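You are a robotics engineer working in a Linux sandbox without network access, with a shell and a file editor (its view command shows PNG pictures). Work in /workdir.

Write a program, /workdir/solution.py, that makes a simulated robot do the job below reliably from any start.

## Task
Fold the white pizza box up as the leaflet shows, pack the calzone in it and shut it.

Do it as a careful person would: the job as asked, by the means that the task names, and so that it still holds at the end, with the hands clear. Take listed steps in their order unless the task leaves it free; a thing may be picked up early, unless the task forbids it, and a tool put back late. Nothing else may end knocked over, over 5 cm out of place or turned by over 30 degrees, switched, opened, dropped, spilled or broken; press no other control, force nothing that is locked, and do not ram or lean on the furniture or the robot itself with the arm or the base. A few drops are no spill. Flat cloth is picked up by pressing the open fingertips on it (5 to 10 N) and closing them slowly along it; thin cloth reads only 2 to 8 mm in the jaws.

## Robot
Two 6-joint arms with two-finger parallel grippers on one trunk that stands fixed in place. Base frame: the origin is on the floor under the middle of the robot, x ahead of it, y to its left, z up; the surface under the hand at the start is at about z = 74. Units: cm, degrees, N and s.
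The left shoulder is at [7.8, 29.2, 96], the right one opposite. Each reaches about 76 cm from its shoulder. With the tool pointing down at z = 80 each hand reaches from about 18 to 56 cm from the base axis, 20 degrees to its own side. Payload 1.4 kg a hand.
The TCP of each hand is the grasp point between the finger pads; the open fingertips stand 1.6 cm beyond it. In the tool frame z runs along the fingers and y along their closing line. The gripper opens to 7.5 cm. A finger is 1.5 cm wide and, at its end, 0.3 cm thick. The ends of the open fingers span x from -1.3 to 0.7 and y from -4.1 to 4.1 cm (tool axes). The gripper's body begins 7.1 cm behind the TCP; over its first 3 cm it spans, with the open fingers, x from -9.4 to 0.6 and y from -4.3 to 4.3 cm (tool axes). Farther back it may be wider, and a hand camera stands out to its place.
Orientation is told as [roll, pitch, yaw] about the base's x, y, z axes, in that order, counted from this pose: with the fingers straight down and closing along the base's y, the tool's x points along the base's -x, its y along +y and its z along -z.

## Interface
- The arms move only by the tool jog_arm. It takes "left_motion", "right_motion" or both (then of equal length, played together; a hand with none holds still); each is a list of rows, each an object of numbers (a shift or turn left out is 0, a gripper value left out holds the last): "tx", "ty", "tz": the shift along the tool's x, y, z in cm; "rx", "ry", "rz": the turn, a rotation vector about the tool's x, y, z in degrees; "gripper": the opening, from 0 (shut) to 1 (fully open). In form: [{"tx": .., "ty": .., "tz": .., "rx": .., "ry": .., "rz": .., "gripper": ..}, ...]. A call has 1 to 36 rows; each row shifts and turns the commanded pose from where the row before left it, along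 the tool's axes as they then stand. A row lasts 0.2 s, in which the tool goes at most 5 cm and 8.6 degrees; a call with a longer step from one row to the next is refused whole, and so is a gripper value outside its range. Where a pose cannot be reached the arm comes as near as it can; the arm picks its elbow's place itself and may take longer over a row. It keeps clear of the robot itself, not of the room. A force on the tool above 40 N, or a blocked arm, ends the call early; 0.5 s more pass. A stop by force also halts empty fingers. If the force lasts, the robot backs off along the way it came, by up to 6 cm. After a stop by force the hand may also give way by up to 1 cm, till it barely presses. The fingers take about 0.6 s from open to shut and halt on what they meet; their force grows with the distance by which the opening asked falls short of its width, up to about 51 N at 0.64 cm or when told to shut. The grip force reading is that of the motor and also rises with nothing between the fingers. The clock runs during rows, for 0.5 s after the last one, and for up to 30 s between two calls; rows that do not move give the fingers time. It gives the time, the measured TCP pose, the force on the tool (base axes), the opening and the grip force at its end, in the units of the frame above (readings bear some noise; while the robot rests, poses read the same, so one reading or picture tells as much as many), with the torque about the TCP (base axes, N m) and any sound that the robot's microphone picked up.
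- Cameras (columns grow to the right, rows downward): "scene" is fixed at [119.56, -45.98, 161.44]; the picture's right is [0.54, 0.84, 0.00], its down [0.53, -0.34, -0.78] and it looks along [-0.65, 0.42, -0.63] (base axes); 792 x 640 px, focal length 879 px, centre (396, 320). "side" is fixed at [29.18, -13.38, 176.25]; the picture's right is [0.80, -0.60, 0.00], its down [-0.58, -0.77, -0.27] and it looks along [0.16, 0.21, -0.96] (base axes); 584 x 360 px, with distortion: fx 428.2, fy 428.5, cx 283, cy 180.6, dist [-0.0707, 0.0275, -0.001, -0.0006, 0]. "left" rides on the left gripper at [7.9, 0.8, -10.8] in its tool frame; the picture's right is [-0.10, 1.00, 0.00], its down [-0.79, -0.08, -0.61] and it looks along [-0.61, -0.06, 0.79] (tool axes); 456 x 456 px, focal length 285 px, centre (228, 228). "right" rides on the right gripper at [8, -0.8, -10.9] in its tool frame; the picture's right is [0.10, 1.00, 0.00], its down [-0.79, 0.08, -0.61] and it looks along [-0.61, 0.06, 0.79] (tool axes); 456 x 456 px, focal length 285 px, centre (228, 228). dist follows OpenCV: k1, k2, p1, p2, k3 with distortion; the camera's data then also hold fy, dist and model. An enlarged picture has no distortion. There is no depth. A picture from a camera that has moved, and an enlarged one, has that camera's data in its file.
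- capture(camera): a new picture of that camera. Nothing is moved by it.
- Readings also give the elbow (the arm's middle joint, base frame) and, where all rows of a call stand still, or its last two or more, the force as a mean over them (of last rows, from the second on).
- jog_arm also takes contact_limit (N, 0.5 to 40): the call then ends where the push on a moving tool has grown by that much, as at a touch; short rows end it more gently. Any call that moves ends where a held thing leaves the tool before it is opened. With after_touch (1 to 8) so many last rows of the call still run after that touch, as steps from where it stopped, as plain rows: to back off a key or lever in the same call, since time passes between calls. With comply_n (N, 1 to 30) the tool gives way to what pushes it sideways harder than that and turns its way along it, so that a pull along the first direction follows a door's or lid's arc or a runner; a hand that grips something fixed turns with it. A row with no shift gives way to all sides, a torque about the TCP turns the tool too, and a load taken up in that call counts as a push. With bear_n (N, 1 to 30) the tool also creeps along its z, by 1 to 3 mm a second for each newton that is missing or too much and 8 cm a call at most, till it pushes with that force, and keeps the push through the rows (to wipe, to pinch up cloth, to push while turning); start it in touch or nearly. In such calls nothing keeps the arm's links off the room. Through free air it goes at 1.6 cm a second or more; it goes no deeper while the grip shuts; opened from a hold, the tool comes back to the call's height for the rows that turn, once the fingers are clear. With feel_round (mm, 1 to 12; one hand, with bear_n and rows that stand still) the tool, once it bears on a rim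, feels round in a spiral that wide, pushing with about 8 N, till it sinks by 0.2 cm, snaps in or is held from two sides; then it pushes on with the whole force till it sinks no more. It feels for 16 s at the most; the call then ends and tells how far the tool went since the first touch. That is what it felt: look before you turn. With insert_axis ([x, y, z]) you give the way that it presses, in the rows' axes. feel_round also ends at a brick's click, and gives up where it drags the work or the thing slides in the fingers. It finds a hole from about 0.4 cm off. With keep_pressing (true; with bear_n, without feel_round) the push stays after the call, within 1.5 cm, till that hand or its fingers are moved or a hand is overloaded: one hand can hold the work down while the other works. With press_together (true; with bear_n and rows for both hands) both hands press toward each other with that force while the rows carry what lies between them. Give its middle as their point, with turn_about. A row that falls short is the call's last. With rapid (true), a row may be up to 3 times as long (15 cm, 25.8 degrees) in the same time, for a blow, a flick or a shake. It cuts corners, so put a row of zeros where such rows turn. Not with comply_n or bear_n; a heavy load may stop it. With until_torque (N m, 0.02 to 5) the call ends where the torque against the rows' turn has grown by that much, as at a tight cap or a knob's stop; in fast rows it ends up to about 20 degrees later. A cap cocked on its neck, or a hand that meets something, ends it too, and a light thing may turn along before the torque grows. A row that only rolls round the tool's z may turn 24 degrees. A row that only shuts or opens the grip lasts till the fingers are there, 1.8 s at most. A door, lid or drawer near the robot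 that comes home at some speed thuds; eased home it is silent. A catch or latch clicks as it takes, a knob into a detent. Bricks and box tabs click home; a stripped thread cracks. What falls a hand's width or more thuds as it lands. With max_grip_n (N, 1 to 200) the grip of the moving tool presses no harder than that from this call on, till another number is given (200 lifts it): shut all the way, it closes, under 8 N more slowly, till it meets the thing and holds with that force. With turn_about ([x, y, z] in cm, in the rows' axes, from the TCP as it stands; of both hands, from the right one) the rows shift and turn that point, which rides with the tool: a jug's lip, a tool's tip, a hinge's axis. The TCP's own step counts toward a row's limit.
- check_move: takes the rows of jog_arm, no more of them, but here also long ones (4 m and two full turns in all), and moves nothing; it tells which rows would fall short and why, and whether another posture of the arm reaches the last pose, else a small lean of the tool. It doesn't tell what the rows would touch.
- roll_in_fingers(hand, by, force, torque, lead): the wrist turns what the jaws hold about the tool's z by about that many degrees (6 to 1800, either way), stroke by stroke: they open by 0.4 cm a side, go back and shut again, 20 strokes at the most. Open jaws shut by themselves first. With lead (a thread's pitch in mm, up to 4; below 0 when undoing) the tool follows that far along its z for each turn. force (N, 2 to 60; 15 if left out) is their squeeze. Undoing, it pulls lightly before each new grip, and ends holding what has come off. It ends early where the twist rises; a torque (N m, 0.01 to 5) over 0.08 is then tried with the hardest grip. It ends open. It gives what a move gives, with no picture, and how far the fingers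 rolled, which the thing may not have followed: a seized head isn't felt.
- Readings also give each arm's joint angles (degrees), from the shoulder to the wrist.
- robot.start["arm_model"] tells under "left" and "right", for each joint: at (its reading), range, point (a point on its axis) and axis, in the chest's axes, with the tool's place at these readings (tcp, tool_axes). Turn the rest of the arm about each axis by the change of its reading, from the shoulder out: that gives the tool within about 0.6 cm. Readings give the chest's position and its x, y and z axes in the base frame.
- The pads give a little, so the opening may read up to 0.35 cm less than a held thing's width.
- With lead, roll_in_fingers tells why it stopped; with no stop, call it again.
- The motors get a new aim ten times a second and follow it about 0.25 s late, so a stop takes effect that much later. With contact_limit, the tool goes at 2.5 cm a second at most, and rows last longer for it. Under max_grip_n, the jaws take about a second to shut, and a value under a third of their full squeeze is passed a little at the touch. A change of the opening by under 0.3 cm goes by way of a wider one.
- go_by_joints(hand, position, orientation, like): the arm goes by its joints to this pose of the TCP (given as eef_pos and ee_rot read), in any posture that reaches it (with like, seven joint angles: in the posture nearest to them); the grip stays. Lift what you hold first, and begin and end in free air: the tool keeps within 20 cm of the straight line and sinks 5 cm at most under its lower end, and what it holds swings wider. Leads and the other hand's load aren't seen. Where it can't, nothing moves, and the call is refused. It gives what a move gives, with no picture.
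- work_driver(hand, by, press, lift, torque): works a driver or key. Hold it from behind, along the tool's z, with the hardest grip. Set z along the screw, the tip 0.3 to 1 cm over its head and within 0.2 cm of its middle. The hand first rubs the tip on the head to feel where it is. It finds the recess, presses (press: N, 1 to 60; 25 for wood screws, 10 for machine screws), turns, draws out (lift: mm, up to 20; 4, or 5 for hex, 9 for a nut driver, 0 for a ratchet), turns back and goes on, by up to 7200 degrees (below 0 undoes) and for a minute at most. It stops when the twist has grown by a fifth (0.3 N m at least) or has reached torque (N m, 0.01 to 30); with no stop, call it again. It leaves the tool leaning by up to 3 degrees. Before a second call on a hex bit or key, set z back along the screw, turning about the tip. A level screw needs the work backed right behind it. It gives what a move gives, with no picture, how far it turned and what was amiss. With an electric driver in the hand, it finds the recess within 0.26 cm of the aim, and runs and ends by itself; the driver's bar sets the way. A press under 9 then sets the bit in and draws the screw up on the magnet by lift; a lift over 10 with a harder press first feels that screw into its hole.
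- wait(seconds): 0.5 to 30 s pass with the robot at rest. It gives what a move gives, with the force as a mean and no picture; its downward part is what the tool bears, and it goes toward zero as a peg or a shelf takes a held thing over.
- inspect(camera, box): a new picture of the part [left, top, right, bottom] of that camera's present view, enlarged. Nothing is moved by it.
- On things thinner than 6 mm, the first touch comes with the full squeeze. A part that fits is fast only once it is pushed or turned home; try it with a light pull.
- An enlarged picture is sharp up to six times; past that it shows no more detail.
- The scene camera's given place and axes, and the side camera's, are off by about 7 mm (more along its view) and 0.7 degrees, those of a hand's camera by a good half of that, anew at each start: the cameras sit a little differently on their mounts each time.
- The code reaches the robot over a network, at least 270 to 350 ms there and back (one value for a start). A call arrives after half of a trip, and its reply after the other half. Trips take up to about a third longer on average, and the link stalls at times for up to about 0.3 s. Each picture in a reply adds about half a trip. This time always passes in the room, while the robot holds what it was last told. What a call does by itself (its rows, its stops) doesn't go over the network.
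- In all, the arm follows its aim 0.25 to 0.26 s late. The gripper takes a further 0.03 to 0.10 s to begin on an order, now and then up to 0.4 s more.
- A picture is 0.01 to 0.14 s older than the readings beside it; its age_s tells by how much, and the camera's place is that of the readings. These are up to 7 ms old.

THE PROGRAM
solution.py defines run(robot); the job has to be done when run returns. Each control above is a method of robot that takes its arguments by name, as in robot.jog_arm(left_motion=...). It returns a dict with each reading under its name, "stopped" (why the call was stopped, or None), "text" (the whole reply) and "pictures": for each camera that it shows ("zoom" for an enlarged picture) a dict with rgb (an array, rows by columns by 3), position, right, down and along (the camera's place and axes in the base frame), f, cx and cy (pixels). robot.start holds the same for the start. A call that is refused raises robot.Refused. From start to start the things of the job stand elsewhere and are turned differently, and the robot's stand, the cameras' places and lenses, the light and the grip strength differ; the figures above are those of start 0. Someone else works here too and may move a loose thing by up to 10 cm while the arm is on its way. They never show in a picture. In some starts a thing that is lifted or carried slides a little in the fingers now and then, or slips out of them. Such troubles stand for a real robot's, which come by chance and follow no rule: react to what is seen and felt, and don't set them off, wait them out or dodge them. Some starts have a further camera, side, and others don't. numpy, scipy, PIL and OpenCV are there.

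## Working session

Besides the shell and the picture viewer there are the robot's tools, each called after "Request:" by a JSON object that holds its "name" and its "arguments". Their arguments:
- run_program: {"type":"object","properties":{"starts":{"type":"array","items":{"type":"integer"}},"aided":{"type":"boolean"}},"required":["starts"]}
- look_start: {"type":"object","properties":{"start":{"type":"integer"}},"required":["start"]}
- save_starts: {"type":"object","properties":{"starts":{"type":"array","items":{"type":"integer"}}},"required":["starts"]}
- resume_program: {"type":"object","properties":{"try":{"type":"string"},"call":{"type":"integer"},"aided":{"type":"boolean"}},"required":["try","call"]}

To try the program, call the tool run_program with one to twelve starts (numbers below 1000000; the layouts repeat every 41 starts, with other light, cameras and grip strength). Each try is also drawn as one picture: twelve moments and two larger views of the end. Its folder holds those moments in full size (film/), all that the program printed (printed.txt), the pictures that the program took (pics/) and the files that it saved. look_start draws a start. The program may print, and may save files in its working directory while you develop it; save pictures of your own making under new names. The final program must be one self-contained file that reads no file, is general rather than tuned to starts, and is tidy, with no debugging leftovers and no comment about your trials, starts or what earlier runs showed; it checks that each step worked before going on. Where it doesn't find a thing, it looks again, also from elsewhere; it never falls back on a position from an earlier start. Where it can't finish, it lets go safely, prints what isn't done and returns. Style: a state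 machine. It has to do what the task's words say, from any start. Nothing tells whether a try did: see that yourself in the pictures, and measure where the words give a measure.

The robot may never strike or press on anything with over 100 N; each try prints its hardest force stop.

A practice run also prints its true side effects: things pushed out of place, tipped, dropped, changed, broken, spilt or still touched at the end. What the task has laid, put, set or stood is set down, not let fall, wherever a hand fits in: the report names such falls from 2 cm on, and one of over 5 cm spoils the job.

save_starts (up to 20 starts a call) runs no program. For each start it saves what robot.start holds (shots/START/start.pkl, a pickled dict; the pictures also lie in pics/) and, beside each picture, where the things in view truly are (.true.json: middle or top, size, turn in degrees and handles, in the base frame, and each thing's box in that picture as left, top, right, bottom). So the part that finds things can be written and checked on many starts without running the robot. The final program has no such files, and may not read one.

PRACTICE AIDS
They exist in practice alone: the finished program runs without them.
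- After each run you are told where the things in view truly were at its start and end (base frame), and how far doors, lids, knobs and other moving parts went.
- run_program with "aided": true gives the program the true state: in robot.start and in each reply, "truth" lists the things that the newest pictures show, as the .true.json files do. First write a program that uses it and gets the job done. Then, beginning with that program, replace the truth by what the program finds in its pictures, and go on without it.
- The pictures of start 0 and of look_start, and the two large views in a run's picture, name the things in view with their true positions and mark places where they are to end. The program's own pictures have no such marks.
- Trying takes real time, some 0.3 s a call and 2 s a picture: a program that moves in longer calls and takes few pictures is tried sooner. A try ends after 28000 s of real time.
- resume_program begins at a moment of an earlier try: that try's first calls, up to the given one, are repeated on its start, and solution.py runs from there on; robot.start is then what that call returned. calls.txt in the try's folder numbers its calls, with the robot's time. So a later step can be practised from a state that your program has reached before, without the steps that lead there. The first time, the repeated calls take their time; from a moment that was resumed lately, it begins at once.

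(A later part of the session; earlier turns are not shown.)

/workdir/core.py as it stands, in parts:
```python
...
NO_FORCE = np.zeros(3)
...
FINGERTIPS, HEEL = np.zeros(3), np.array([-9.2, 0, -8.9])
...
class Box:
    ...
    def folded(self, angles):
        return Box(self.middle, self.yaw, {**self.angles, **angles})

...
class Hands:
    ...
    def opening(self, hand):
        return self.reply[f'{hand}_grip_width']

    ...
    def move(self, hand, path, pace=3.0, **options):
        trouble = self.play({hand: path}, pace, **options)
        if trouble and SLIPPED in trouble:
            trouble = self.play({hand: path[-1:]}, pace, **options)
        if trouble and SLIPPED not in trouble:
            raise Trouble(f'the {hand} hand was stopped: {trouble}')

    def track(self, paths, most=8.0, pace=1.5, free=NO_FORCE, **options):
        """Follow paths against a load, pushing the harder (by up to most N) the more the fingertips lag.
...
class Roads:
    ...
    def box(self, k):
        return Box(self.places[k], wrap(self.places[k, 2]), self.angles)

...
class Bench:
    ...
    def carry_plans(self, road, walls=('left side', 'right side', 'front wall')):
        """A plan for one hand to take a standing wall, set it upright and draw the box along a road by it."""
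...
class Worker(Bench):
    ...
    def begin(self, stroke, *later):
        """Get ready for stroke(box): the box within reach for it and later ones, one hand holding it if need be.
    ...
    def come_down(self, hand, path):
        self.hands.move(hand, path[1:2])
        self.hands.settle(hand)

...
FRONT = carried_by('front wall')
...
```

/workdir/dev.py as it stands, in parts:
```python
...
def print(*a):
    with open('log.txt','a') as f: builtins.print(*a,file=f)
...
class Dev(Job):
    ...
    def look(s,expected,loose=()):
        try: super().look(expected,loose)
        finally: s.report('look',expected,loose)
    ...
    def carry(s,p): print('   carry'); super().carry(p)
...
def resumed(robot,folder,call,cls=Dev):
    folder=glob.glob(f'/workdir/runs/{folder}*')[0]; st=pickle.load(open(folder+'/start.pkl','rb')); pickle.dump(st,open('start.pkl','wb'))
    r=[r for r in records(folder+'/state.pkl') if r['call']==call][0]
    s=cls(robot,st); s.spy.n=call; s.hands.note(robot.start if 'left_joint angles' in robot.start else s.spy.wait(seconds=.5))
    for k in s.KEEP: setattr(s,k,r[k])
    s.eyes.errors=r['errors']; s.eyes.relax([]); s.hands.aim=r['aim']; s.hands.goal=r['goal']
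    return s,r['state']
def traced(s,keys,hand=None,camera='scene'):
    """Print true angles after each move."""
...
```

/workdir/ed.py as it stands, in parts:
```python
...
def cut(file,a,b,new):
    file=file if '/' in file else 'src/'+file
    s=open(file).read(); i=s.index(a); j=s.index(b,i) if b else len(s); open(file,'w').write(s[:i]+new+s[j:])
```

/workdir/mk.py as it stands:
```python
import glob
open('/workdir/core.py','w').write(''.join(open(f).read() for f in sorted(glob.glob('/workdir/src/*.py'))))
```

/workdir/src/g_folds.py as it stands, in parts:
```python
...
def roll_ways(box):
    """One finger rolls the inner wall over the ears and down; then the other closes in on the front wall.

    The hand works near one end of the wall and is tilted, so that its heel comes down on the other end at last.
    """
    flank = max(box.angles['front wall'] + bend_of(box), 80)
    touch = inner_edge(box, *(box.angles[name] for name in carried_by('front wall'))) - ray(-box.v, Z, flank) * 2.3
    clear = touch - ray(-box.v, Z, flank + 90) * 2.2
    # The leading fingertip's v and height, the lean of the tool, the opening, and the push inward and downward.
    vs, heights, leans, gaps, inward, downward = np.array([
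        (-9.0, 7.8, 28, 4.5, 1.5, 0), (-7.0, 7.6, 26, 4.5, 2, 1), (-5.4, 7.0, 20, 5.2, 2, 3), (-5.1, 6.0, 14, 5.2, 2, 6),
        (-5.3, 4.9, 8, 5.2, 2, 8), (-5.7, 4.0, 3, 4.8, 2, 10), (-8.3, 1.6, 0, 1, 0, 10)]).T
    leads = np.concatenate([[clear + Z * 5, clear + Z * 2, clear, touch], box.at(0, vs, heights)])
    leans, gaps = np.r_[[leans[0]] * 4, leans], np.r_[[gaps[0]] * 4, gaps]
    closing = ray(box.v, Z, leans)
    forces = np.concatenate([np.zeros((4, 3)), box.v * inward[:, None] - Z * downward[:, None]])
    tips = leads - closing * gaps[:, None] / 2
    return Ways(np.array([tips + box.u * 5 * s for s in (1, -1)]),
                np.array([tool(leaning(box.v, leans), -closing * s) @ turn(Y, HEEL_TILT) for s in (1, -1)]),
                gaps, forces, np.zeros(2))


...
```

```bash
cd /workdir; cat src/b_arm.py src/e_plan.py
```

```text
# ---------------------------------------------------------------- the arms

JOINTS = [0, 1, 3, 4, 5, 6]
MIDDLE = np.array([0, 0, 0, 0, 90.0, 0])
DOWN = np.diag([-1.0, 1.0, -1.0])
TIP = 1.6
NO_FORCE = np.zeros(3)
JAWS = 7.5
# Spots on the hand, in tool axes from the middle between the fingertips.
FINGERTIPS, HEEL = np.zeros(3), np.array([-9.2, 0, -8.9])
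STIFFNESS = np.array([75, 75, 75, 13, 12, 10.0])
# The robot takes an arm for blocked when a joint is about 10 degrees from where it is told to be.
MOST_STRAIN = 7.0
# Balls (x, y, z, radius) round the hand, in tool axes from the middle between the fingertips.
FINGER = np.array([(-0.2, 0, -0.6, 0.6), (-0.8, 0.2, -2.2, 1.2), (-1.7, 0.5, -4.4, 2.0), (-1.2, 0.8, -7.2, 1.8),
                   (-4.6, 0.8, -7.2, 1.8)])
PALM = np.array([(-1.6, 3.0, -10.3, 2.4), (-1.6, -3.0, -10.3, 2.4), (-7.2, 3.0, -10.3, 2.4), (-7.2, -3.0, -10.3, 2.4),
                 (-4.4, 0, -12.0, 3.6), (-4.4, 0, -17.5, 3.6), (1.5, 0, -14.5, 1.3), (4.8, 0, -14.0, 1.3),
                 (8.6, 0, -13.2, 2.2)])
LINK_RADII = np.array([4.5, 3.8, 4.6, 3.2, 3.2, 3.2, 3.2, 3.6, 4.4, 3.4, 3.4, 3.4, 3.4])
RADII = np.r_[FINGER[:, 3], FINGER[:, 3], PALM[:, 3], LINK_RADII]
FINGER_BALLS = 2 * len(FINGER)


def hand_balls(tip, axes, gap):
    half = np.asarray(gap, float)[..., None, None] / 2 * Y
    finger = FINGER[:, :3] + half
    return tip[..., None, :] + np.concatenate([finger, finger * [1, -1, 1], PALM[:, :3] + 0 * half], -2) @ inverse(axes)


class Arm:
    """Kinematics of one arm. A pose is the point between the fingertips and the tool's axes."""

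    def __init__(self, start, hand):
        self.name, model = hand, start['arm_model'][hand]
        mirror = np.sign(model['axis'][0][2])
        self.signs = np.array([mirror, 1, 1, 1, mirror, mirror])
        at = self.angles(model['at'])
        points = np.array(model['point'])[JOINTS] + start['chest position']
        self.limits = np.sort([self.angles(end) for end in np.transpose(model['range'])], 0).T
        self.foot = points[0] * [1, 1, 0]
        flat = (points - self.foot) @ turn(Z, at[0])
        upper, fore = flat[2] - flat[1], flat[3] - flat[2]
        self.shoulder = flat[1] * [1, 0, 1]
        self.upper, self.fore = np.linalg.norm(upper), np.linalg.norm(fore)
        self.bend = np.degrees(np.arctan2(fore[0], fore[2])) - at[1] - at[2]
        pitch = at[1:4].sum()
        down = np.array([sin(pitch), 0, cos(pitch)])
        self.neck = (flat[4] - flat[3]) @ down
        wrist = points[3] + self.neck * apply(turn(Z, at[0]), down)
        self.hand = np.array(model['tool_axes']) @ (np.add(model['tcp'], start['chest position']) - wrist) + TIP * Z
        self.offsets, self.sag = np.zeros(6), np.zeros(6)

    def angles(self, reading):
        """Joint readings, counted the same way round on both arms."""
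        return MIDDLE + self.signs * (np.array(reading, float)[JOINTS] - MIDDLE)

    def chain(self, q):
        """Points on the six joint axes, the axes, and the pose."""
        q = np.asarray(q, float)
        out, side = level(q[..., 0]), level(q[..., 0] + 90)

        def ray(angle):
            return out * sin(angle)[..., None] + Z * cos(angle)[..., None]

        pitch = q[..., 1:4].sum(-1)
        shoulder = self.foot + out * self.shoulder[0] + Z * self.shoulder[2]
        elbow = shoulder + self.upper * ray(q[..., 1])
        neck = elbow + self.fore * ray(q[..., 1] + q[..., 2] + self.bend)
        wrist = neck + self.neck * ray(pitch)
        axes = turn(Z, q[..., 0]) @ turn(Y, pitch - 180) @ turn(X, 90 - q[..., 4]) @ turn(Z, -q[..., 5]) @ DOWN
        points = np.stack([self.foot + 0 * out, shoulder, elbow, neck, wrist, wrist], -2)
        lines = np.stack([Z + 0 * out, side, side, side, ray(pitch + 90), axes[..., 2]], -2)
        return points, lines, wrist + apply(axes, self.hand), axes

    def pose(self, q):
        return self.chain(q)[2:]

    def solve(self, tip, axes):
        """Joint angles for poses, and how many degrees they keep from the nearest limit."""
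        wrist = tip - apply(axes, self.hand) - self.foot
        q1 = bearing(wrist)
        local = turn(Z, -q1) @ axes @ DOWN
        pitch = 180 + np.degrees(np.arctan2(local[..., 0, 2], local[..., 2, 2]))
        q5 = 90 + np.degrees(np.arcsin(np.clip(local[..., 1, 2], -1, 1)))
        q6 = -np.degrees(np.arctan2(local[..., 1, 0], local[..., 1, 1]))
        out = np.hypot(wrist[..., 0], wrist[..., 1]) - self.shoulder[0] - self.neck * sin(pitch)
        up = wrist[..., 2] - self.shoulder[2] - self.neck * cos(pitch)
        stretch = (out ** 2 + up ** 2 - self.upper ** 2 - self.fore ** 2) / (2 * self.upper * self.fore)
        elbow = np.degrees(np.arccos(np.clip(stretch, -1, 1)))
        q2 = np.degrees(np.arctan2(out, up) - np.arctan2(self.fore * sin(elbow), self.upper + self.fore * cos(elbow)))
        q3 = elbow - self.bend
        q = np.stack(np.broadcast_arrays(q1, q2, q3, pitch - q2 - q3, q5, q6), -1)
        room = np.minimum(q - self.limits[:, 0], self.limits[:, 1] - q).min(-1)
        return q, np.minimum(room, (elbow - 22) / 2 - 100 * np.maximum(stretch - 1, 0))

    def balls(self, q, gap=0.0):
        """Middles of the balls that enclose the arm; their radii are RADII."""
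        points, lines, tip, axes = self.chain(q)
        shoulder, elbow, neck, wrist = (points[..., k, :] for k in range(1, 5))
        fore = unit(neck - elbow)
        crook = neck - self.fore * cos(self.bend) * (
            fore * cos(self.bend) - np.cross(lines[..., 2, :], fore) * sin(self.bend))
        links = [wrist - 6.0 * lines[..., 4, :], (neck + wrist) / 2 - 4.0 * lines[..., 4, :]]
        links += [neck + (crook - neck) * share for share in (0, 0.2, 0.4, 0.6, 0.8, 1.0)]
        links += [elbow + (shoulder - elbow) * share for share in (0, 0.2, 0.4, 0.6, 0.8)]
        return np.concatenate([hand_balls(tip, axes, gap), np.stack(links, -2)], -2)

    def load(self, q):
        """Torque of the arm's own weight on each joint, N m."""
        points, lines, tip, axes = self.chain(q)
        middles = [(points[..., 1, :] + points[..., 2, :]) / 2, (points[..., 2, :] + points[..., 3, :]) / 2,
                   points[..., 4, :], points[..., 4, :], tip + apply(axes, [-4, 0, -12.6])]
        total = 0
        for link, (mass, middle) in enumerate(zip((1.3, 0.9, 0.4, 0.4, 0.75), middles), 1):
            torque = np.sum(lines * np.cross(middle[..., None, :] - points, -0.0981 * mass * Z), -1)
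            total = total + torque * (np.arange(6) <= link)
        return total

    def error(self, q):
        """True joint angles less those that the motors read."""
        return self.offsets + self.sag * self.load(q)

    def levers(self, q, spot=FINGERTIPS):
        """How far a spot on the hand moves for a turn of each joint, cm per radian."""
        points, lines, tip, axes = self.chain(q)
        return np.cross(lines, (tip + apply(axes, spot))[..., None, :] - points)

    def give(self, q):
        """How far a force moves the fingertips, cm per N."""
        levers = self.levers(q)
        return levers.T @ (levers / STIFFNESS[:, None]) / 100

    def strain(self, q, force, spot=FINGERTIPS):
        """By how many degrees the joints give when a spot on the hand presses with this force."""
        return np.degrees(apply(self.levers(q, spot), force) / 100 / STIFFNESS)

    def told(self, q, force=NO_FORCE, spot=FINGERTIPS):
        """The joint angles to ask for, so that the arm truly stands at these and presses with this force."""
        strain = self.strain(q, force, spot)
        strain = strain / np.maximum(np.abs(strain).max(-1, keepdims=True) / MOST_STRAIN, 1)
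        return np.clip(q - self.error(q) + strain, *self.limits.T)

    def shells(self, q, gap, force=NO_FORCE):
        """The arm's balls where they truly are, and where the robot's own guard takes them to be."""
        return np.stack([self.balls(q, gap), self.balls(self.told(q, force), gap)], -3)


def arm_gap(these, those, radii=RADII):
    """The least distance between two arms' shells; leading dimensions broadcast."""
    these, those = (np.float32(shells - [30, 0, 95]) for shells in (these, those))
    squares = (these ** 2).sum(-1)[..., None] + (those ** 2).sum(-1)[..., None, :] - 2 * these @ inverse(those)
    return (np.sqrt(np.abs(squares)) - np.float32(radii[:, None] + radii)).min((-1, -2, -3))


# ---------------------------------------------------------------- planning

BEAM = Block(np.array([2.3, 0, 82.0]), np.eye(3), np.array([14.3, 43, 3.0]))
MAST = Block(np.array([-1.0, 0, 110.0]), np.eye(3), np.array([5, 5, 25.0]))
COLUMN = 8.5
ARM_ROOM = 1.5
ON_HAND = FINGER_BALLS + len(PALM)
# Ways to do one stroke: tips[way, moment], axes[way, moment], gaps[moment], forces[moment] and cost[way].
Ways = namedtuple('Ways', 'tips axes gaps forces cost')
BULKY = FINGER_BALLS + np.array([4, 5, 8, 9, 10, 11, 13])


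class Plan:
    """One of the ways, as one arm would take it."""

    def __init__(self, cost, arm, ways, q, balls):
        self.cost, self.arm, self.hand, self.ways, self.q, self.balls = cost, arm, arm.name, ways, q, balls

    @cached_property
    def path(self):
        return [Pose(*pose) for pose in zip(*self.arm.pose(self.q), self.ways.gaps, self.ways.forces)]

    @cached_property
    def shells(self):
        return self.arm.shells(self.q, self.ways.gaps, self.ways.forces)


def block_gap(points, blocks):
    """The distance of each point from the nearest block."""
    gap = np.full(points.shape[:-1], 99.0)
    for block in blocks:
        beyond = np.abs((points - block.middle) @ block.axes) - block.half
        gap = np.minimum(gap, np.linalg.norm(np.maximum(beyond, 0), axis=-1) + np.minimum(beyond.max(-1), 0))
    return gap


def trunk_gap(balls):
    return (block_gap(balls, [BEAM, MAST]) - RADII - 1.0)[..., :-2].min(-1)


def clearance(balls, things, card, swept=()):
    """By how much an arm has more room than it needs: from the robot, the table, other things and the card.

    The fingers alone may come near the swept card.
    """
    room = np.minimum(block_gap(balls, card), block_gap(balls, things) - 1.0) - RADII
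    room = np.minimum(room, trunk_gap(balls)[..., None])
    body = np.minimum(block_gap(balls, swept), balls[..., 2] - TABLE) - RADII - 0.4
    own = np.linalg.norm(balls[..., :ON_HAND, None, :] - balls[..., None, -7:, :], axis=-1) - RADII[:ON_HAND, None]
    return np.minimum(np.minimum(room.min(-1), body[..., FINGER_BALLS:].min(-1)), own.min((-1, -2)) - 5.5)


def clear_of(ways, cards, spare=0.3):
    """Those of the ways on which the hand stays clear of the card, which is given as blocks for each moment."""
    axes = np.broadcast_to(ways.axes, ways.tips.shape + (3,))
    balls = hand_balls(ways.tips, axes, ways.gaps)
    room = np.min([(block_gap(balls[:, k], card) - RADII[:ON_HAND]).min(-1) for k, card in enumerate(cards)], 0)
    good = room > spare
    return ways._replace(tips=ways.tips[good], axes=axes[good], cost=(ways.cost + np.maximum(1.3 - room, 0) ** 2)[good])


def leaning(toward, degrees):
    """The fingers' direction when their tips lean from straight down toward a level direction."""
    degrees = np.asarray(degrees, float)[..., None]
    return -Z * cos(degrees) + toward * sin(degrees)


def attitudes(leans, bearings=12, rolls=12):
    """Tool axes that lean by these angles to all sides, rolled all the way round."""
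    pointing = [leaning(level(b), lean) for lean in leans for b in np.arange(0, 360, 360 / bearings if lean else 360)]
    return tool(np.array(pointing)[:, None], level(np.arange(0, 360, 360 / rolls))).reshape(-1, 3, 3)


def lean_of(axes):
    return np.degrees(np.arccos(np.clip(-axes[..., 2, 2], -1, 1)))


def bulge(axes, direction):
    """How far the end of the shut fingers stands out from its middle in a direction."""
    x, y, _ = np.moveaxis(np.abs(apply(inverse(axes), direction)), -1, 0)
    return 0.75 * x + 0.3 * y


def overhang(axes, direction):
    """By how many degrees the flank of the shut fingers that faces this way draws back from their tip."""
    edges = unit([(0, 0.25, -1), (0, -0.25, -1), (-0.84, 0.25, -1), (-0.84, -0.25, -1)])
    return -np.degrees(np.arcsin((apply(inverse(axes), direction) @ edges.T).max(-1)))


def feasible(arm, ways, things, card, swept=(), most=40):
    """The best ways that one arm can take, as plans."""
    q, room = arm.solve(ways.tips, np.broadcast_to(ways.axes, ways.tips.shape + (3,)))
    room = np.where(np.abs(np.diff(q, axis=1)).max((1, 2), initial=0) < 60, room.min(1), -1)
    cost = ways.cost + 0.02 * np.maximum(14 - room, 0) ** 2
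    good = np.flatnonzero(room > 3)
    good = good[np.argsort(cost[good])][:max(400, most)]
    balls = arm.balls(q[good], ways.gaps)
    clear = clearance(balls, things, card, swept).min(1, initial=9)
    told = arm.balls(arm.told(q[good][clear > 0], ways.forces), ways.gaps)
    clear[clear > 0] = np.minimum(clear[clear > 0], trunk_gap(told).min(1, initial=9) - 0.5)
    hardest = np.linalg.norm(ways.forces, axis=-1).argmax()
    strain = np.abs(arm.strain(q[good, hardest], ways.forces[hardest])).max(-1)
    cost = cost[good] + 0.4 * np.maximum(1.5 - clear, 0) ** 2 + 0.4 * np.maximum(strain - MOST_STRAIN + 1.5, 0) ** 2
    return [Plan(cost[k], arm, ways, q[good[k]], balls[k]) for k in np.argsort(cost) if clear[k] > 0][:most]


def crowding(gaps):
    """The cost of two arms coming this near."""
    return np.where(gaps > ARM_ROOM, 0.25 * np.maximum(4.5 - gaps, 0) ** 2, np.inf)


def best_pair(these, those, moments, extra=0.0):
    """The best two plans, one from each list, that keep the arms apart; the second's moments match the first's."""
    best = (np.inf, None, None)
    if not these or not those:
        return best
    a, b = (np.array([plan.balls[:, None, BULKY] for plan in plans]) for plans in (these, those))
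    costs = np.add.outer([plan.cost for plan in these], [plan.cost for plan in those]) + extra
    rough = np.min([arm_gap(a[:, None, k], b[:, moments[k]], RADII[BULKY])
                    for k in np.linspace(0, len(moments) - 1, 5).round().astype(int)], 0)
    least = costs + crowding(rough)
    for i, j in zip(*np.unravel_index(np.argsort(least, None)[:150], least.shape)):
        if least[i, j] + 0.3 >= best[0]:
            break
        cost = costs[i, j] + crowding(arm_gap(these[i].shells, those[j].shells[moments]).min())
        if cost < best[0]:
            best = (cost, these[i], those[j])
    return best


def route(arm, begin, end, gap, things, card, other):
    """Joint angles that lead from one posture to another with room to spare, or None."""
    def legs(a, b):
        return a[..., None, :] + (b - a)[..., None, :] * np.linspace(0, 1, 14)[:, None]

    def room(q):
        shells = arm.shells(q, gap)
        balls = shells[..., 0, :, :]
        return np.min([clearance(balls, things, card), trunk_gap(shells[..., 1, :, :]),
                       arm_gap(shells, other) - ARM_ROOM, balls[..., :FINGER_BALLS, 2].min(-1) - TABLE - 1], 0)

    def free(a, b):
        a, b = np.broadcast_arrays(a, b)
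        q = legs(a, b)
        tips = arm.pose(q)[0]
        need = 3.0
        for place, spare in zip(places, spares):
            need = np.minimum(need, spare - 0.3 + 0.3 * np.linalg.norm(tips - place, axis=-1))
        return (room(q) >= need).all(-1)

    places, spares = arm.pose(np.array([begin, end]))[0], room(np.array([begin, end]))
    if spares[1] < -1:
        return None
    if free(begin, end):
        return [end]
    random = np.random.default_rng(0)
    for spread in (12, 25, 45):
        stops = begin + (end - begin) * random.uniform(-0.1, 1.1, (160, 1)) + random.normal(0, spread, (160, 6))
        stops = np.clip(stops - [0, spread / 2, 0, 0, 0, 0], *(arm.limits + [8, -8]).T)
        stops[:, 2] = np.maximum(stops[:, 2], 25)
        stops = stops[room(stops) > 3]
        stops = stops[np.argsort(np.linalg.norm(stops - begin, axis=1) + np.linalg.norm(stops - end, axis=1))][:70]
        out, home = free(begin, stops), free(stops, end)
        if (out & home).any():
            return [stops[out & home][0], end]
        for first in stops[out][:6]:
            onward = stops[home][:12][free(first, stops[home][:12])]
            if len(onward):
                return [first, onward[0], end]
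    return None


def leaflet_blocks(place):
    """The leaflet's leaning sheet and the prop behind it."""
    axes, foot = turn(Z, place[2]), np.r_[place[:2], TABLE]
    return [Block(foot + axes @ [0, -2.5, 13.2], axes @ turn(X, -27), np.array([21, 0.4, 14.9])),
            Block(foot + axes @ [0, 4.8, 8], axes, np.array([21, 4.9, 8]))]


def board_blocks(place):
    """The serving board, and the calzone however it lies on it."""
    axes, foot = turn(Z, place[2]), np.r_[place[:2], TABLE]
    return [Block(foot, axes, np.array([10, 6, 1.2])), Block(foot, axes, np.array([6, 5, 4.2]))]


class Roads:
    """The places (x, y, yaw) that the box can be slid to, the effort that each takes, and the ways there."""
    STEP = np.array([3, 3, 6])
    EFFORT = np.array([0.1, 0.1, 0.04])

    def __init__(self, box, things, on_table):
        start, self.angles = numbers_of(box)[:3], box.angles
        first = np.r_[(start[:2] - (18, -30)) // 3, 0].astype(int)
        places = start + (np.moveaxis(np.indices((18, 25, 60)), 0, -1) - first) * self.STEP
        floor = np.moveaxis(np.mgrid[-30:120, -80:90, TABLE:TABLE + 1], 0, -1)[:, :, 0]
        low = np.minimum(block_gap(floor + Z, things) - 2.0, np.linalg.norm(floor[..., :2], axis=-1) - COLUMN - 1.5)
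        rooms = np.float32([low, np.minimum(low, block_gap(floor + Z * 6, [BEAM]) - 1.5)])
        rim = (box.rim() - box.middle) @ inverse(turn(Z, places[0, 0, :, 2] - box.yaw))
        x, y = (np.int16(np.round(places[..., k, None] + rim[..., k] - floor[0, 0, k])) for k in (0, 1))
        middles = places * [1, 1, 0]
        room = np.min([rooms[np.int8(rim[..., 2] > 3), x, y].min(-1), on_table(middles) - 4,
                       on_table(middles + level(places[..., 2] + 90) * 7) - 7], 0)
        free = room > min(room[tuple(first)], -0.5) - 0.3
        self.places, self.room = places[free], room[free]
        numbers = np.where(free, np.cumsum(free).reshape(free.shape) - 1, -1)
        padded, links = np.pad(numbers, ((1, 1), (1, 1), (0, 0)), constant_values=-1), []
        for step in itertools.product((-1, 0, 1), repeat=3):
            ends = np.roll(padded, step, (0, 1, 2))[1:-1, 1:-1][free]
            effort = np.linalg.norm(step * self.STEP * self.EFFORT) * (1 + 1.5 * np.maximum(0.5 - self.room, 0))
            links.append(np.c_[effort, ends, numbers[free]][ends >= 0])
        effort, *ends = np.concatenate(links).T
        graph = coo_matrix((effort, np.int32(ends)), shape=[free.sum()] * 2)
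        self.efforts, self.before = dijkstra(graph, indices=numbers[tuple(first)], return_predecessors=True)

    def box(self, k):
        return Box(self.places[k], wrap(self.places[k, 2]), self.angles)

    def apart(self, box):
        """How far each place is from that of a box, as the effort of a straight move."""
        return np.linalg.norm(wrap(self.places - numbers_of(box)[:3]) * self.EFFORT, axis=1)

    def to(self, goal):
        """The box at each stop on the way to the place nearest to a goal."""
        k, road = np.argmin(self.apart(goal) + 99 * np.isinf(self.efforts)), []
        while k >= 0:
            road, k = [self.box(k)] + road, self.before[k]
        return road
```

```bash
cd /workdir; python3 mk.py; ls runs | tail -5; cat lg; cat fn.sh
```

```text
074_start82
074_start94
075_start63
076_start63
077_start63
#!/bin/bash
for d in $(ls -d /workdir/runs/* | tail -${1:-1}); do echo == $(basename $d); cut -c1-${2:-200} $d/log.txt; done; date
f () 
{ 
    sed -e 's/; the commanded pose is now the measured one//' -e 's/ cpu[0-9]*//' $1 | tr '\n' ' ' | sed -e 's/ #/\n#/g' -e 's/  */ /g' | cut -c1-${2:-330}
}
```

Request:
{"name": "resume_program", "arguments": {"try": "074_start63", "call": 353, "aided": true}}

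```text
start 63: the program ran to its end; ended at 851 s after 63 calls; force stops 0; side effects: takeout box is still touched; takeout box front is still touched; takeout box roll is still touched; takeout box inner is still touched; picture: runs/078_start63/film.png
truly, at the start (base frame, cm): white pizza box middle [38.5, 2.6, 74.1], turned 48.0 degrees; calzone middle [62.6, -18.0, 76.7], turned -144.0 degrees; white pizza box inside top [38.4, 2.7, 74.3], turned 48.0 degrees; white pizza box back wall middle [29.8, 10.5, 74.1], turned to -0.0 degrees (shut 90.0, open 0.0); white pizza box left front ear middle [39.6, -13.7, 74.1], turned to -0.0 degrees (shut 90.0, open 0.0); white pizza box right back ear middle [37.4, 18.9, 74.1], turned to 0.0 degrees (shut 90.0, open 0.0); white pizza box lid middle [21.4, 18.1, 74.1], turned to 0.0 degrees (shut 90.0, open 0.0); white pizza box left back ear middle [22.2, 2.1, 74.1], turned to 0.0 degrees (shut 90.0, open 0.0); white pizza box right lid wing middle [28.1, 26.0, 74.1], turned to 0.0 degrees (shut 90.0, open 0.0); white pizza box right side middle [46.1, 11.0, 74.1], turned to 0.0 degrees (shut 90.0, open 0.0); white pizza box left side middle [30.9, -5.8, 74.1], turned to 0.0 degrees (shut 90.0, open 0.0); white pizza box left lid wing middle [14.2, 10.7, 74.1], turned to 0.0 degrees (shut 90.0, open 0.0); white pizza box wall top middle [49.5, -7.4, 74.1], turned to -0.0 degrees (shut 90.0, open 0.0); white pizza box front wall middle [47.3, -5.4, 74.1], turned to -0.0 degrees (shut 90.0, open 0.0); white pizza box inner wall middle [51.7, -9.3, 74.1], turned to -0.0 degrees (shut 90.0, open 0.0); white pizza box lid flap middle [13.4, 25.4, 74.1], turned to 0.0 degrees (shut 90.0, open 0.0)
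truly, at the end (base frame, cm): white pizza box middle [35.5, -10.0, 77.3], turned -28.0 degrees; calzone middle [62.6, -18.0, 76.7], turned -144.0 degrees; white pizza box inside top [35.6, -9.9, 77.4], turned -28.0 degrees; white pizza box left front ear middle [26.7, -13.7, 83.1], turned to 87.2 degrees (shut 90.0, open 0.0); white pizza box front wall middle [31.0, -18.3, 83.0], turned to 51.9 degrees (shut 90.0, open 0.0); white pizza box inner wall middle [31.8, -16.9, 86.1], turned to 102.5 degrees (shut 90.0, open 0.0); white pizza box wall top middle [30.6, -19.1, 85.8], turned to 5.9 degrees (shut 90.0, open 0.0); white pizza box left back ear middle [34.6, 0.8, 77.0], turned to 93.4 degrees (shut 90.0, open 0.0); white pizza box back wall middle [40.9, -0.1, 74.1], turned to 20.2 degrees (shut 90.0, open 0.0); white pizza box right back ear middle [45.1, -4.9, 77.1], turned to 93.0 degrees (shut 90.0, open 0.0); white pizza box right front ear middle [37.2, -19.4, 83.1], turned to 87.1 degrees (shut 90.0, open 0.0); white pizza box left side middle [28.1, -5.0, 79.8], turned to 85.0 degrees (shut 90.0, open 0.0); white pizza box right side middle [43.8, -13.5, 79.8], turned to 84.4 degrees (shut 90.0, open 0.0); white pizza box lid middle [46.3, 9.8, 74.2], turned to -0.1 degrees (shut 90.0, open 0.0); white pizza box left lid wing middle [37.4, 15.0, 74.2], turned to 0.1 degrees (shut 90.0, open 0.0); white pizza box right lid wing middle [55.5, 5.2, 74.2], turned to 0.1 degrees (shut 90.0, open 0.0)
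truly, parts that move: white pizza box back wall turns from 90 (shut) to 0 (open) degrees: -0 at the start, -0.3 to 20.2 on the way, 20.2 at the end; white pizza box left front ear turns from 90 (shut) to 0 (open) degrees: -0 at the start, -0 to 93.8 on the way, 87.2 at the end; white pizza box right back ear turns from 90 (shut) to 0 (open) degrees: 0 at the start, 0 to 93.2 on the way, 93 at the end; white pizza box lid turns from 90 (shut) to 0 (open) degrees: 0 at the start, -0.1 to 0.1 on the way, -0.1 at the end; white pizza box left back ear turns from 90 (shut) to 0 (open) degrees: 0 at the start, 0 to 93.8 on the way, 93.4 at the end; white pizza box right lid wing turns from 90 (shut) to 0 (open) degrees: 0 at the start, 0 to 0.1 on the way, 0.1 at the end; white pizza box right side turns from 90 (shut) to 0 (open) degrees: 0 at the start, 0 to 92 on the way, 84.4 at the end; white pizza box left side turns from 90 (shut) to 0 (open) degrees: 0 at the start, 0 to 90.8 on the way, 85 at the end
```

```bash
cd /workdir; ./lg 1 220; ls runs/078_start63/pics | tail -3
```

```text
== 078_start63
   carry
   aim 1v err(0.5 -0.1 0.4) r c0.0 z(-0.0 -0.0 -1.0) d(0.4 -0.1 -0.0)
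   look 4v box(35.7 -9.9 -28.1) fw=50 wt=3 iw=41 ls=85 lfe=93 lbe=94 rs=76 rfe=92 rbe=93
   carry
   aim 1v err(0.5 -0.3 -0.2) r c0.0 z(0.0 0.0 -1.0) d(0.2 -0.2 0.0)
   look 4v box(35.6 -10.0 -28.4) rs=84
   aim 1v err(0.3 -0.0 -0.1) l c0.5 z(0.3 -0.1 -0.9) d(0.1 -0.1 0.1)
   aim 1v err(0.4 -0.0 -0.8) r c0.0 z(-0.4 0.4 -0.8) d(0.2 0.1 0.0)
  382 goal(-4.5 -17.0 8.7) at(-4.5 -17.1 8.8) f(0 0 0) F(-1 0 2) w4.54 fw50 wt3 iw41 ls84 rs84 b(35.1 -10.4 -29.1)
  387 goal(-4.6 -7.7 6.1) at(-4.7 -7.8 6.0) f(-0 2 -3) F(-3 -4 2) w5.22 fw91 wt11 iw68 ls84 rs84 b(35.1 -10.4 -29.1)
  389 goal(-4.6 -7.5 5.4) at(-4.6 -7.5 5.0) f(-0 2 -6) F(-2 -2 3) w5.22 fw91 wt14 iw84 ls84 rs84 b(35.1 -10.4 -29.1)
  391 goal(-4.6 -7.7 4.6) at(-4.4 -7.2 3.8) f(-0 2 -8) F(-2 -1 3) w5.22 fw91 wt13 iw102 ls84 rs84 b(35.1 -10.4 -29.1)
  393 goal(-4.6 -7.9 3.9) at(-3.6 -7.0 2.6) f(-0 2 -10) F(-3 -1 2) w4.86 fw88 wt8 iw117 ls85 rs84 b(35.1 -10.4 -29.1)
  395 goal(-4.6 -6.7 2.0) at(-3.3 -7.9 0.9) f(0 0 -12) F(-1 -3 11) w4.90 fw76 wt9 iw102 ls85 rs84 b(35.1 -10.4 -29.1)
  397 goal(-4.6 -6.7 2.0) at(-3.3 -7.9 0.9) f(0 0 -15) F(-1 -2 13) w4.86 fw76 wt9 iw102 ls85 rs85 b(35.1 -10.4 -28.9)
  399 goal(-4.5 -6.8 2.0) at(-3.2 -8.0 0.8) f(0 0 -18) F(-2 -2 14) w4.86 fw76 wt9 iw102 ls85 rs85 b(35.1 -10.3 -28.9)
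  401 goal(-4.5 -6.8 2.0) at(-3.1 -8.0 0.8) f(0 0 -18) F(-2 -3 14) w4.83 fw76 wt9 iw103 ls85 rs85 b(35.1 -10.3 -29.2)
  403 goal(-4.5 -6.8 2.0) at(-3.2 -8.1 0.8) f(0 0 -18) F(-2 -3 15) w4.83 fw76 wt9 iw103 ls85 rs85 b(35.1 -10.3 -29.1)
  405 goal(-4.5 -8.7 2.1) at(-3.2 -8.4 1.0) f(0 0 -4) F(1 2 1) w4.83 fw73 wt9 iw103 ls85 rs85 b(35.1 -10.3 -29.1)
  407 goal(-4.5 -8.7 1.6) at(-3.2 -8.5 1.0) f(0 0 -6) F(-1 -1 7) w4.86 fw72 wt9 iw103 ls85 rs85 b(35.1 -10.3 -29.1)
  409 goal(-4.5 -8.7 1.6) at(-3.2 -8.5 1.0) f(0 0 -12) F(-2 -1 14) w4.86 fw72 wt9 iw103 ls85 rs85 b(35.1 -10.3 -28.9)
  411 goal(-4.5 -8.7 1.6) at(-3.3 -8.6 1.0) f(0 0 -18) F(-1 1 20) w4.86 fw72 wt9 iw103 ls85 rs85 b(35.1 -10.3 -28.9)
  413 goal(-4.6 -8.6 1.6) at(-3.5 -8.7 0.8) f(0 0 -24) F(-2 -0 25) w4.86 fw72 wt10 iw103 ls86 rs86 b(35.1 -10.4 -28.9)
  416 goal(-4.9 -9.1 9.6) at(-3.2 -7.7 7.4) f(0 0 0) F(1 3 -10) w4.83 fw52 wt6 iw102 ls85 rs84 b(35.5 -10.0 -28.0) tilt20
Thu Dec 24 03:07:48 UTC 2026
462_zoom.png
464_scene.json
464_scene.png
```

View /workdir/runs/078_start63/pics/462_zoom.png

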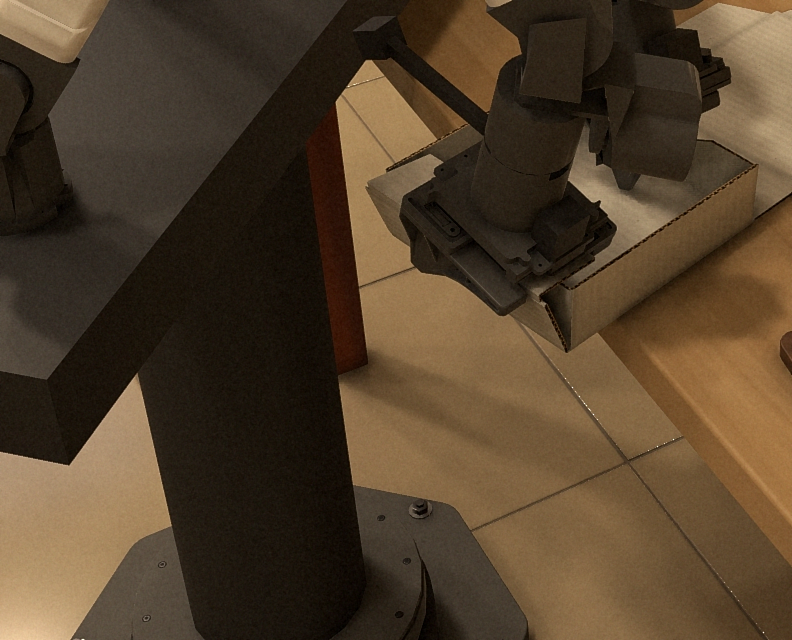

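```bash
cd /workdir; cat ed.py; python3 - <<'E'
from ed import *
cut('g_folds.py',"    # The leading fingertip's v and height, the lean","    leads = np.concatenate",'''    # The leading fingertip's v and height, the lean of the tool, the opening, and the push inward and downward.
    vs, heights, leans, gaps, inward, downward = np.array([
        (-9.0, 7.8, 26, 4.1, 1.5, 0), (-7.0, 7.6, 26, 4.1, 2, 0), (-5.6, 6.6, 24, 4.1, 3, 1), (-5.6, 5.3, 18, 4.0, 3, 3),
        (-6.0, 4.2, 10, 3.4, 3, 3), (-6.8, 3.2, 4, 2.5, 3, 3), (-7.7, 2.5, 0, 1.5, 3, 3), (-8.3, 2.2, 0, 0, 2, 2),
        (-8.7, 1.6, 0, 0, 0, 10)]).T
''')
E
python3 mk.py; cat > solution.py <<'E'
import sys; sys.path.insert(0,'/workdir')
from dev import *
def run(robot):
    s,state=resumed(robot,'074_start63',353); s.FIX=True; s.spy.capture(camera='scene'); hands=s.hands
    for n in ('left side','right side'):
        s.carry(s.carry_plans([s.box],[n])); s.look(s.box.folded({n:86}),[n])
    traced(s,FRONT+['left side','right side'])
    hand,path,_=s.begin(partial(front_stroke,ways=roll_ways)); box=s.box
    s.come_down(hand,path); s.on=False
    hands.move(hand,path[2:4],1.0)
    hands.track({hand:path[4:6]},6); s.on=True
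    wall=path[-1]
    try:
      hands.track({hand:path[6:-2]},8,free=box.v,max_grip_n=25)
      hands.move(hand,[path[-2]._replace(tip=wall.tip+Z*.6)]*6,max_grip_n=30)
      for down in (6,12,18,24,30):
        hands.move(hand,[wall._replace(gap=0,force=-Z*down,spot=HEEL)]*5,max_grip_n=6)
        if hands.clicks>1: break
    except Trouble as t: print(t)
    s.spy.inspect(camera='scene',box=[50,300,450,630])
    g=hands.opening(hand)+2
    hands.move(hand,[wall._replace(gap=g,force=NO_FORCE,tip=wall.tip+Z)]*4+[wall._replace(gap=g,force=NO_FORCE,tip=wall.tip+Z*8)],max_grip_n=200)
E
```

```text
def sub(file,old,new,count=1):
    file=file if '/' in file else 'src/'+file
    s=open(file).read(); assert old in s,(file,old[:60]); open(file,'w').write(s.replace(old,new,count))
def cut(file,a,b,new):
    file=file if '/' in file else 'src/'+file
    s=open(file).read(); i=s.index(a); j=s.index(b,i) if b else len(s); open(file,'w').write(s[:i]+new+s[j:])
```

Request:
{"name": "resume_program", "arguments": {"try": "074_start63", "call": 353, "aided": true}}

```text
start 63: the program ran to its end; ended at 846 s after 63 calls; force stops 0; side effects: takeout box is still touched; picture: runs/079_start63/film.png
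truly, at the start (base frame, cm): white pizza box middle [38.5, 2.6, 74.1], turned 48.0 degrees; calzone middle [62.6, -18.0, 76.7], turned -144.0 degrees; white pizza box inside top [38.4, 2.7, 74.3], turned 48.0 degrees; white pizza box back wall middle [29.8, 10.5, 74.1], turned to -0.0 degrees (shut 90.0, open 0.0); white pizza box left front ear middle [39.6, -13.7, 74.1], turned to -0.0 degrees (shut 90.0, open 0.0); white pizza box right back ear middle [37.4, 18.9, 74.1], turned to 0.0 degrees (shut 90.0, open 0.0); white pizza box lid middle [21.4, 18.1, 74.1], turned to 0.0 degrees (shut 90.0, open 0.0); white pizza box left back ear middle [22.2, 2.1, 74.1], turned to 0.0 degrees (shut 90.0, open 0.0); white pizza box right lid wing middle [28.1, 26.0, 74.1], turned to 0.0 degrees (shut 90.0, open 0.0); white pizza box right side middle [46.1, 11.0, 74.1], turned to 0.0 degrees (shut 90.0, open 0.0); white pizza box left side middle [30.9, -5.8, 74.1], turned to 0.0 degrees (shut 90.0, open 0.0); white pizza box left lid wing middle [14.2, 10.7, 74.1], turned to 0.0 degrees (shut 90.0, open 0.0); white pizza box wall top middle [49.5, -7.4, 74.1], turned to -0.0 degrees (shut 90.0, open 0.0); white pizza box front wall middle [47.3, -5.4, 74.1], turned to -0.0 degrees (shut 90.0, open 0.0); white pizza box inner wall middle [51.7, -9.3, 74.1], turned to -0.0 degrees (shut 90.0, open 0.0); white pizza box lid flap middle [13.4, 25.4, 74.1], turned to 0.0 degrees (shut 90.0, open 0.0)
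truly, at the end (base frame, cm): white pizza box middle [34.8, -10.3, 74.1], turned -29.0 degrees; calzone middle [62.6, -18.0, 76.7], turned -144.0 degrees; white pizza box inside top [34.8, -10.2, 74.3], turned -29.0 degrees; white pizza box left back ear middle [33.9, 0.0, 76.9], turned to 93.5 degrees (shut 90.0, open 0.0); white pizza box left side middle [27.1, -6.2, 76.8], turned to 88.9 degrees (shut 90.0, open 0.0); white pizza box wall top middle [30.5, -18.1, 79.5], turned to 81.0 degrees (shut 90.0, open 0.0); white pizza box left front ear middle [25.5, -15.3, 76.8], turned to 89.6 degrees (shut 90.0, open 0.0); white pizza box inner wall middle [30.7, -17.8, 76.9], turned to 98.1 degrees (shut 90.0, open 0.0); white pizza box front wall middle [30.4, -18.4, 76.8], turned to 89.5 degrees (shut 90.0, open 0.0); white pizza box back wall middle [40.5, 0.0, 74.1], turned to 0.0 degrees (shut 90.0, open 0.0); white pizza box right back ear middle [44.0, -5.5, 76.9], turned to 93.1 degrees (shut 90.0, open 0.0); white pizza box right front ear middle [35.6, -20.9, 76.8], turned to 89.6 degrees (shut 90.0, open 0.0); white pizza box right side middle [42.4, -14.5, 76.8], turned to 88.9 degrees (shut 90.0, open 0.0); white pizza box lid middle [45.9, 9.9, 74.2], turned to -0.1 degrees (shut 90.0, open 0.0); white pizza box left lid wing middle [37.0, 15.2, 74.2], turned to 0.1 degrees (shut 90.0, open 0.0); white pizza box right lid wing middle [55.1, 5.3, 74.2], turned to 0.1 degrees (shut 90.0, open 0.0)
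truly, parts that move: white pizza box back wall turns from 90 (shut) to 0 (open) degrees: -0 at the start, -2.1 to -0 on the way, 0 at the end; white pizza box left front ear turns from 90 (shut) to 0 (open) degrees: -0 at the start, -0 to 100.7 on the way, 89.6 at the end; white pizza box right back ear turns from 90 (shut) to 0 (open) degrees: 0 at the start, 0 to 93.2 on the way, 93.1 at the end; white pizza box lid turns from 90 (shut) to 0 (open) degrees: 0 at the start, -0.9 to 0.1 on the way, -0.1 at the end; white pizza box left back ear turns from 90 (shut) to 0 (open) degrees: 0 at the start, 0 to 93.8 on the way, 93.5 at the end; white pizza box right lid wing turns from 90 (shut) to 0 (open) degrees: 0 at the start, 0 to 0.1 on the way, 0.1 at the end; white pizza box right side turns from 90 (shut) to 0 (open) degrees: 0 at the start, 0 to 91.9 on the way, 88.9 at the end; white pizza box left side turns from 90 (shut) to 0 (open) degrees: 0 at the start, 0 to 91.1 on the way, 88.9 at the end
```

```bash
cd /workdir; ./lg 1 220 | tail -n +8; ls runs/079*/pics | grep zoom.png | tail -1
```

```text
   aim 1v err(0.4 -0.2 -0.1) l c0.7 z(0.2 -0.3 -0.9) d(0.0 -0.3 0.1)
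   aim 1v err(0.7 0.0 0.2) r c0.0 z(-0.4 0.4 -0.8) d(0.5 0.0 0.1)
  382 goal(-4.0 -16.8 8.9) at(-4.0 -16.8 8.9) f(0 0 0) F(1 -1 2) w4.13 fw50 wt3 iw41 ls85 rs84 b(34.9 -10.4 -29.5)
  387 goal(-4.2 -7.3 5.8) at(-4.4 -7.3 6.1) f(-0 3 -1) F(-0 -4 3) w4.16 fw91 wt11 iw66 ls84 rs84 b(34.9 -10.3 -29.5)
  389 goal(-4.2 -7.3 4.7) at(-4.4 -7.2 5.2) f(-0 3 -4) F(-3 -5 6) w4.03 fw91 wt12 iw84 ls84 rs84 b(34.9 -10.3 -29.5)
  391 goal(-4.2 -7.3 4.7) at(-4.4 -7.2 4.7) f(-0 3 -6) F(-0 -3 4) w4.00 fw91 wt13 iw91 ls84 rs84 b(34.9 -10.3 -29.5)
  393 goal(-4.2 -7.5 3.9) at(-4.3 -7.4 4.6) f(0 3 -6) F(-3 -5 9) w3.46 fw91 wt10 iw101 ls85 rs84 b(34.9 -10.3 -29.5)
  395 goal(-4.2 -7.5 3.9) at(-4.4 -7.4 4.5) f(-1 3 -9) F(0 -4 10) w3.42 fw91 wt10 iw102 ls85 rs85 b(34.9 -10.3 -29.4)
  397 goal(-4.2 -7.5 3.9) at(-4.4 -7.5 4.4) f(-1 3 -11) F(2 -3 11) w3.39 fw91 wt10 iw104 ls85 rs85 b(34.9 -10.3 -29.4)
  399 goal(-4.2 -7.9 3.1) at(-4.5 -7.8 3.2) f(-1 3 -11) F(-0 -4 10) w2.50 fw90 wt14 iw126 ls86 rs86 b(34.9 -10.3 -29.4)
  401 goal(-4.1 -8.3 2.5) at(-4.4 -8.0 2.9) f(-1 3 -11) F(5 1 10) w2.08 fw90 wt29 iw126 ls86 rs86 b(34.9 -10.3 -29.8) tilt1
  403 goal(-4.1 -8.6 2.2) at(-4.5 -8.6 2.9) f(-0 2 -2) F(-3 -3 5) w0.93 fw91 wt54 iw123 ls87 rs87 b(34.9 -10.2 -29.8)
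  405 goal(-4.0 -8.7 1.6) at(-4.5 -8.8 2.7) f(0 0 -6) F(2 -2 11) w0.90 fw90 wt59 iw120 ls88 rs88 b(34.9 -10.2 -30.1) tilt1
  407 goal(-4.0 -8.6 1.6) at(-4.6 -8.9 2.5) f(0 0 -12) F(1 -2 16) w0.90 fw90 wt61 iw119 ls88 rs88 b(34.8 -10.2 -30.1) tilt2
  409 goal(-4.0 -8.6 1.6) at(-4.6 -8.9 2.3) f(0 0 -18) F(1 -2 21) w0.90 fw90 wt62 iw118 ls88 rs88 b(34.8 -10.2 -30.1) tilt2
  411 goal(-4.0 -8.5 1.6) at(-4.8 -9.1 2.1) f(0 0 -24) F(-1 -2 26) w0.99 fw90 wt68 iw112 ls88 rs88 b(34.8 -10.3 -30.0) tilt4
  413 goal(-4.2 -8.4 1.6) at(-5.1 -9.4 1.6) f(0 0 -30) F(-2 -3 30) w1.12 fw90 wt76 iw105 ls89 rs89 b(34.8 -10.3 -29.0) tilt6
  !! 415 ['heard: click, click']
  416 goal(-4.2 -8.4 9.6) at(-4.3 -8.6 9.3) f(0 0 0) F(-0 0 -2) w3.07 fw90 wt81 iw98 ls89 rs89 b(34.8 -10.3 -28.7)
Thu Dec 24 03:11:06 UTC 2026
462_zoom.png
```

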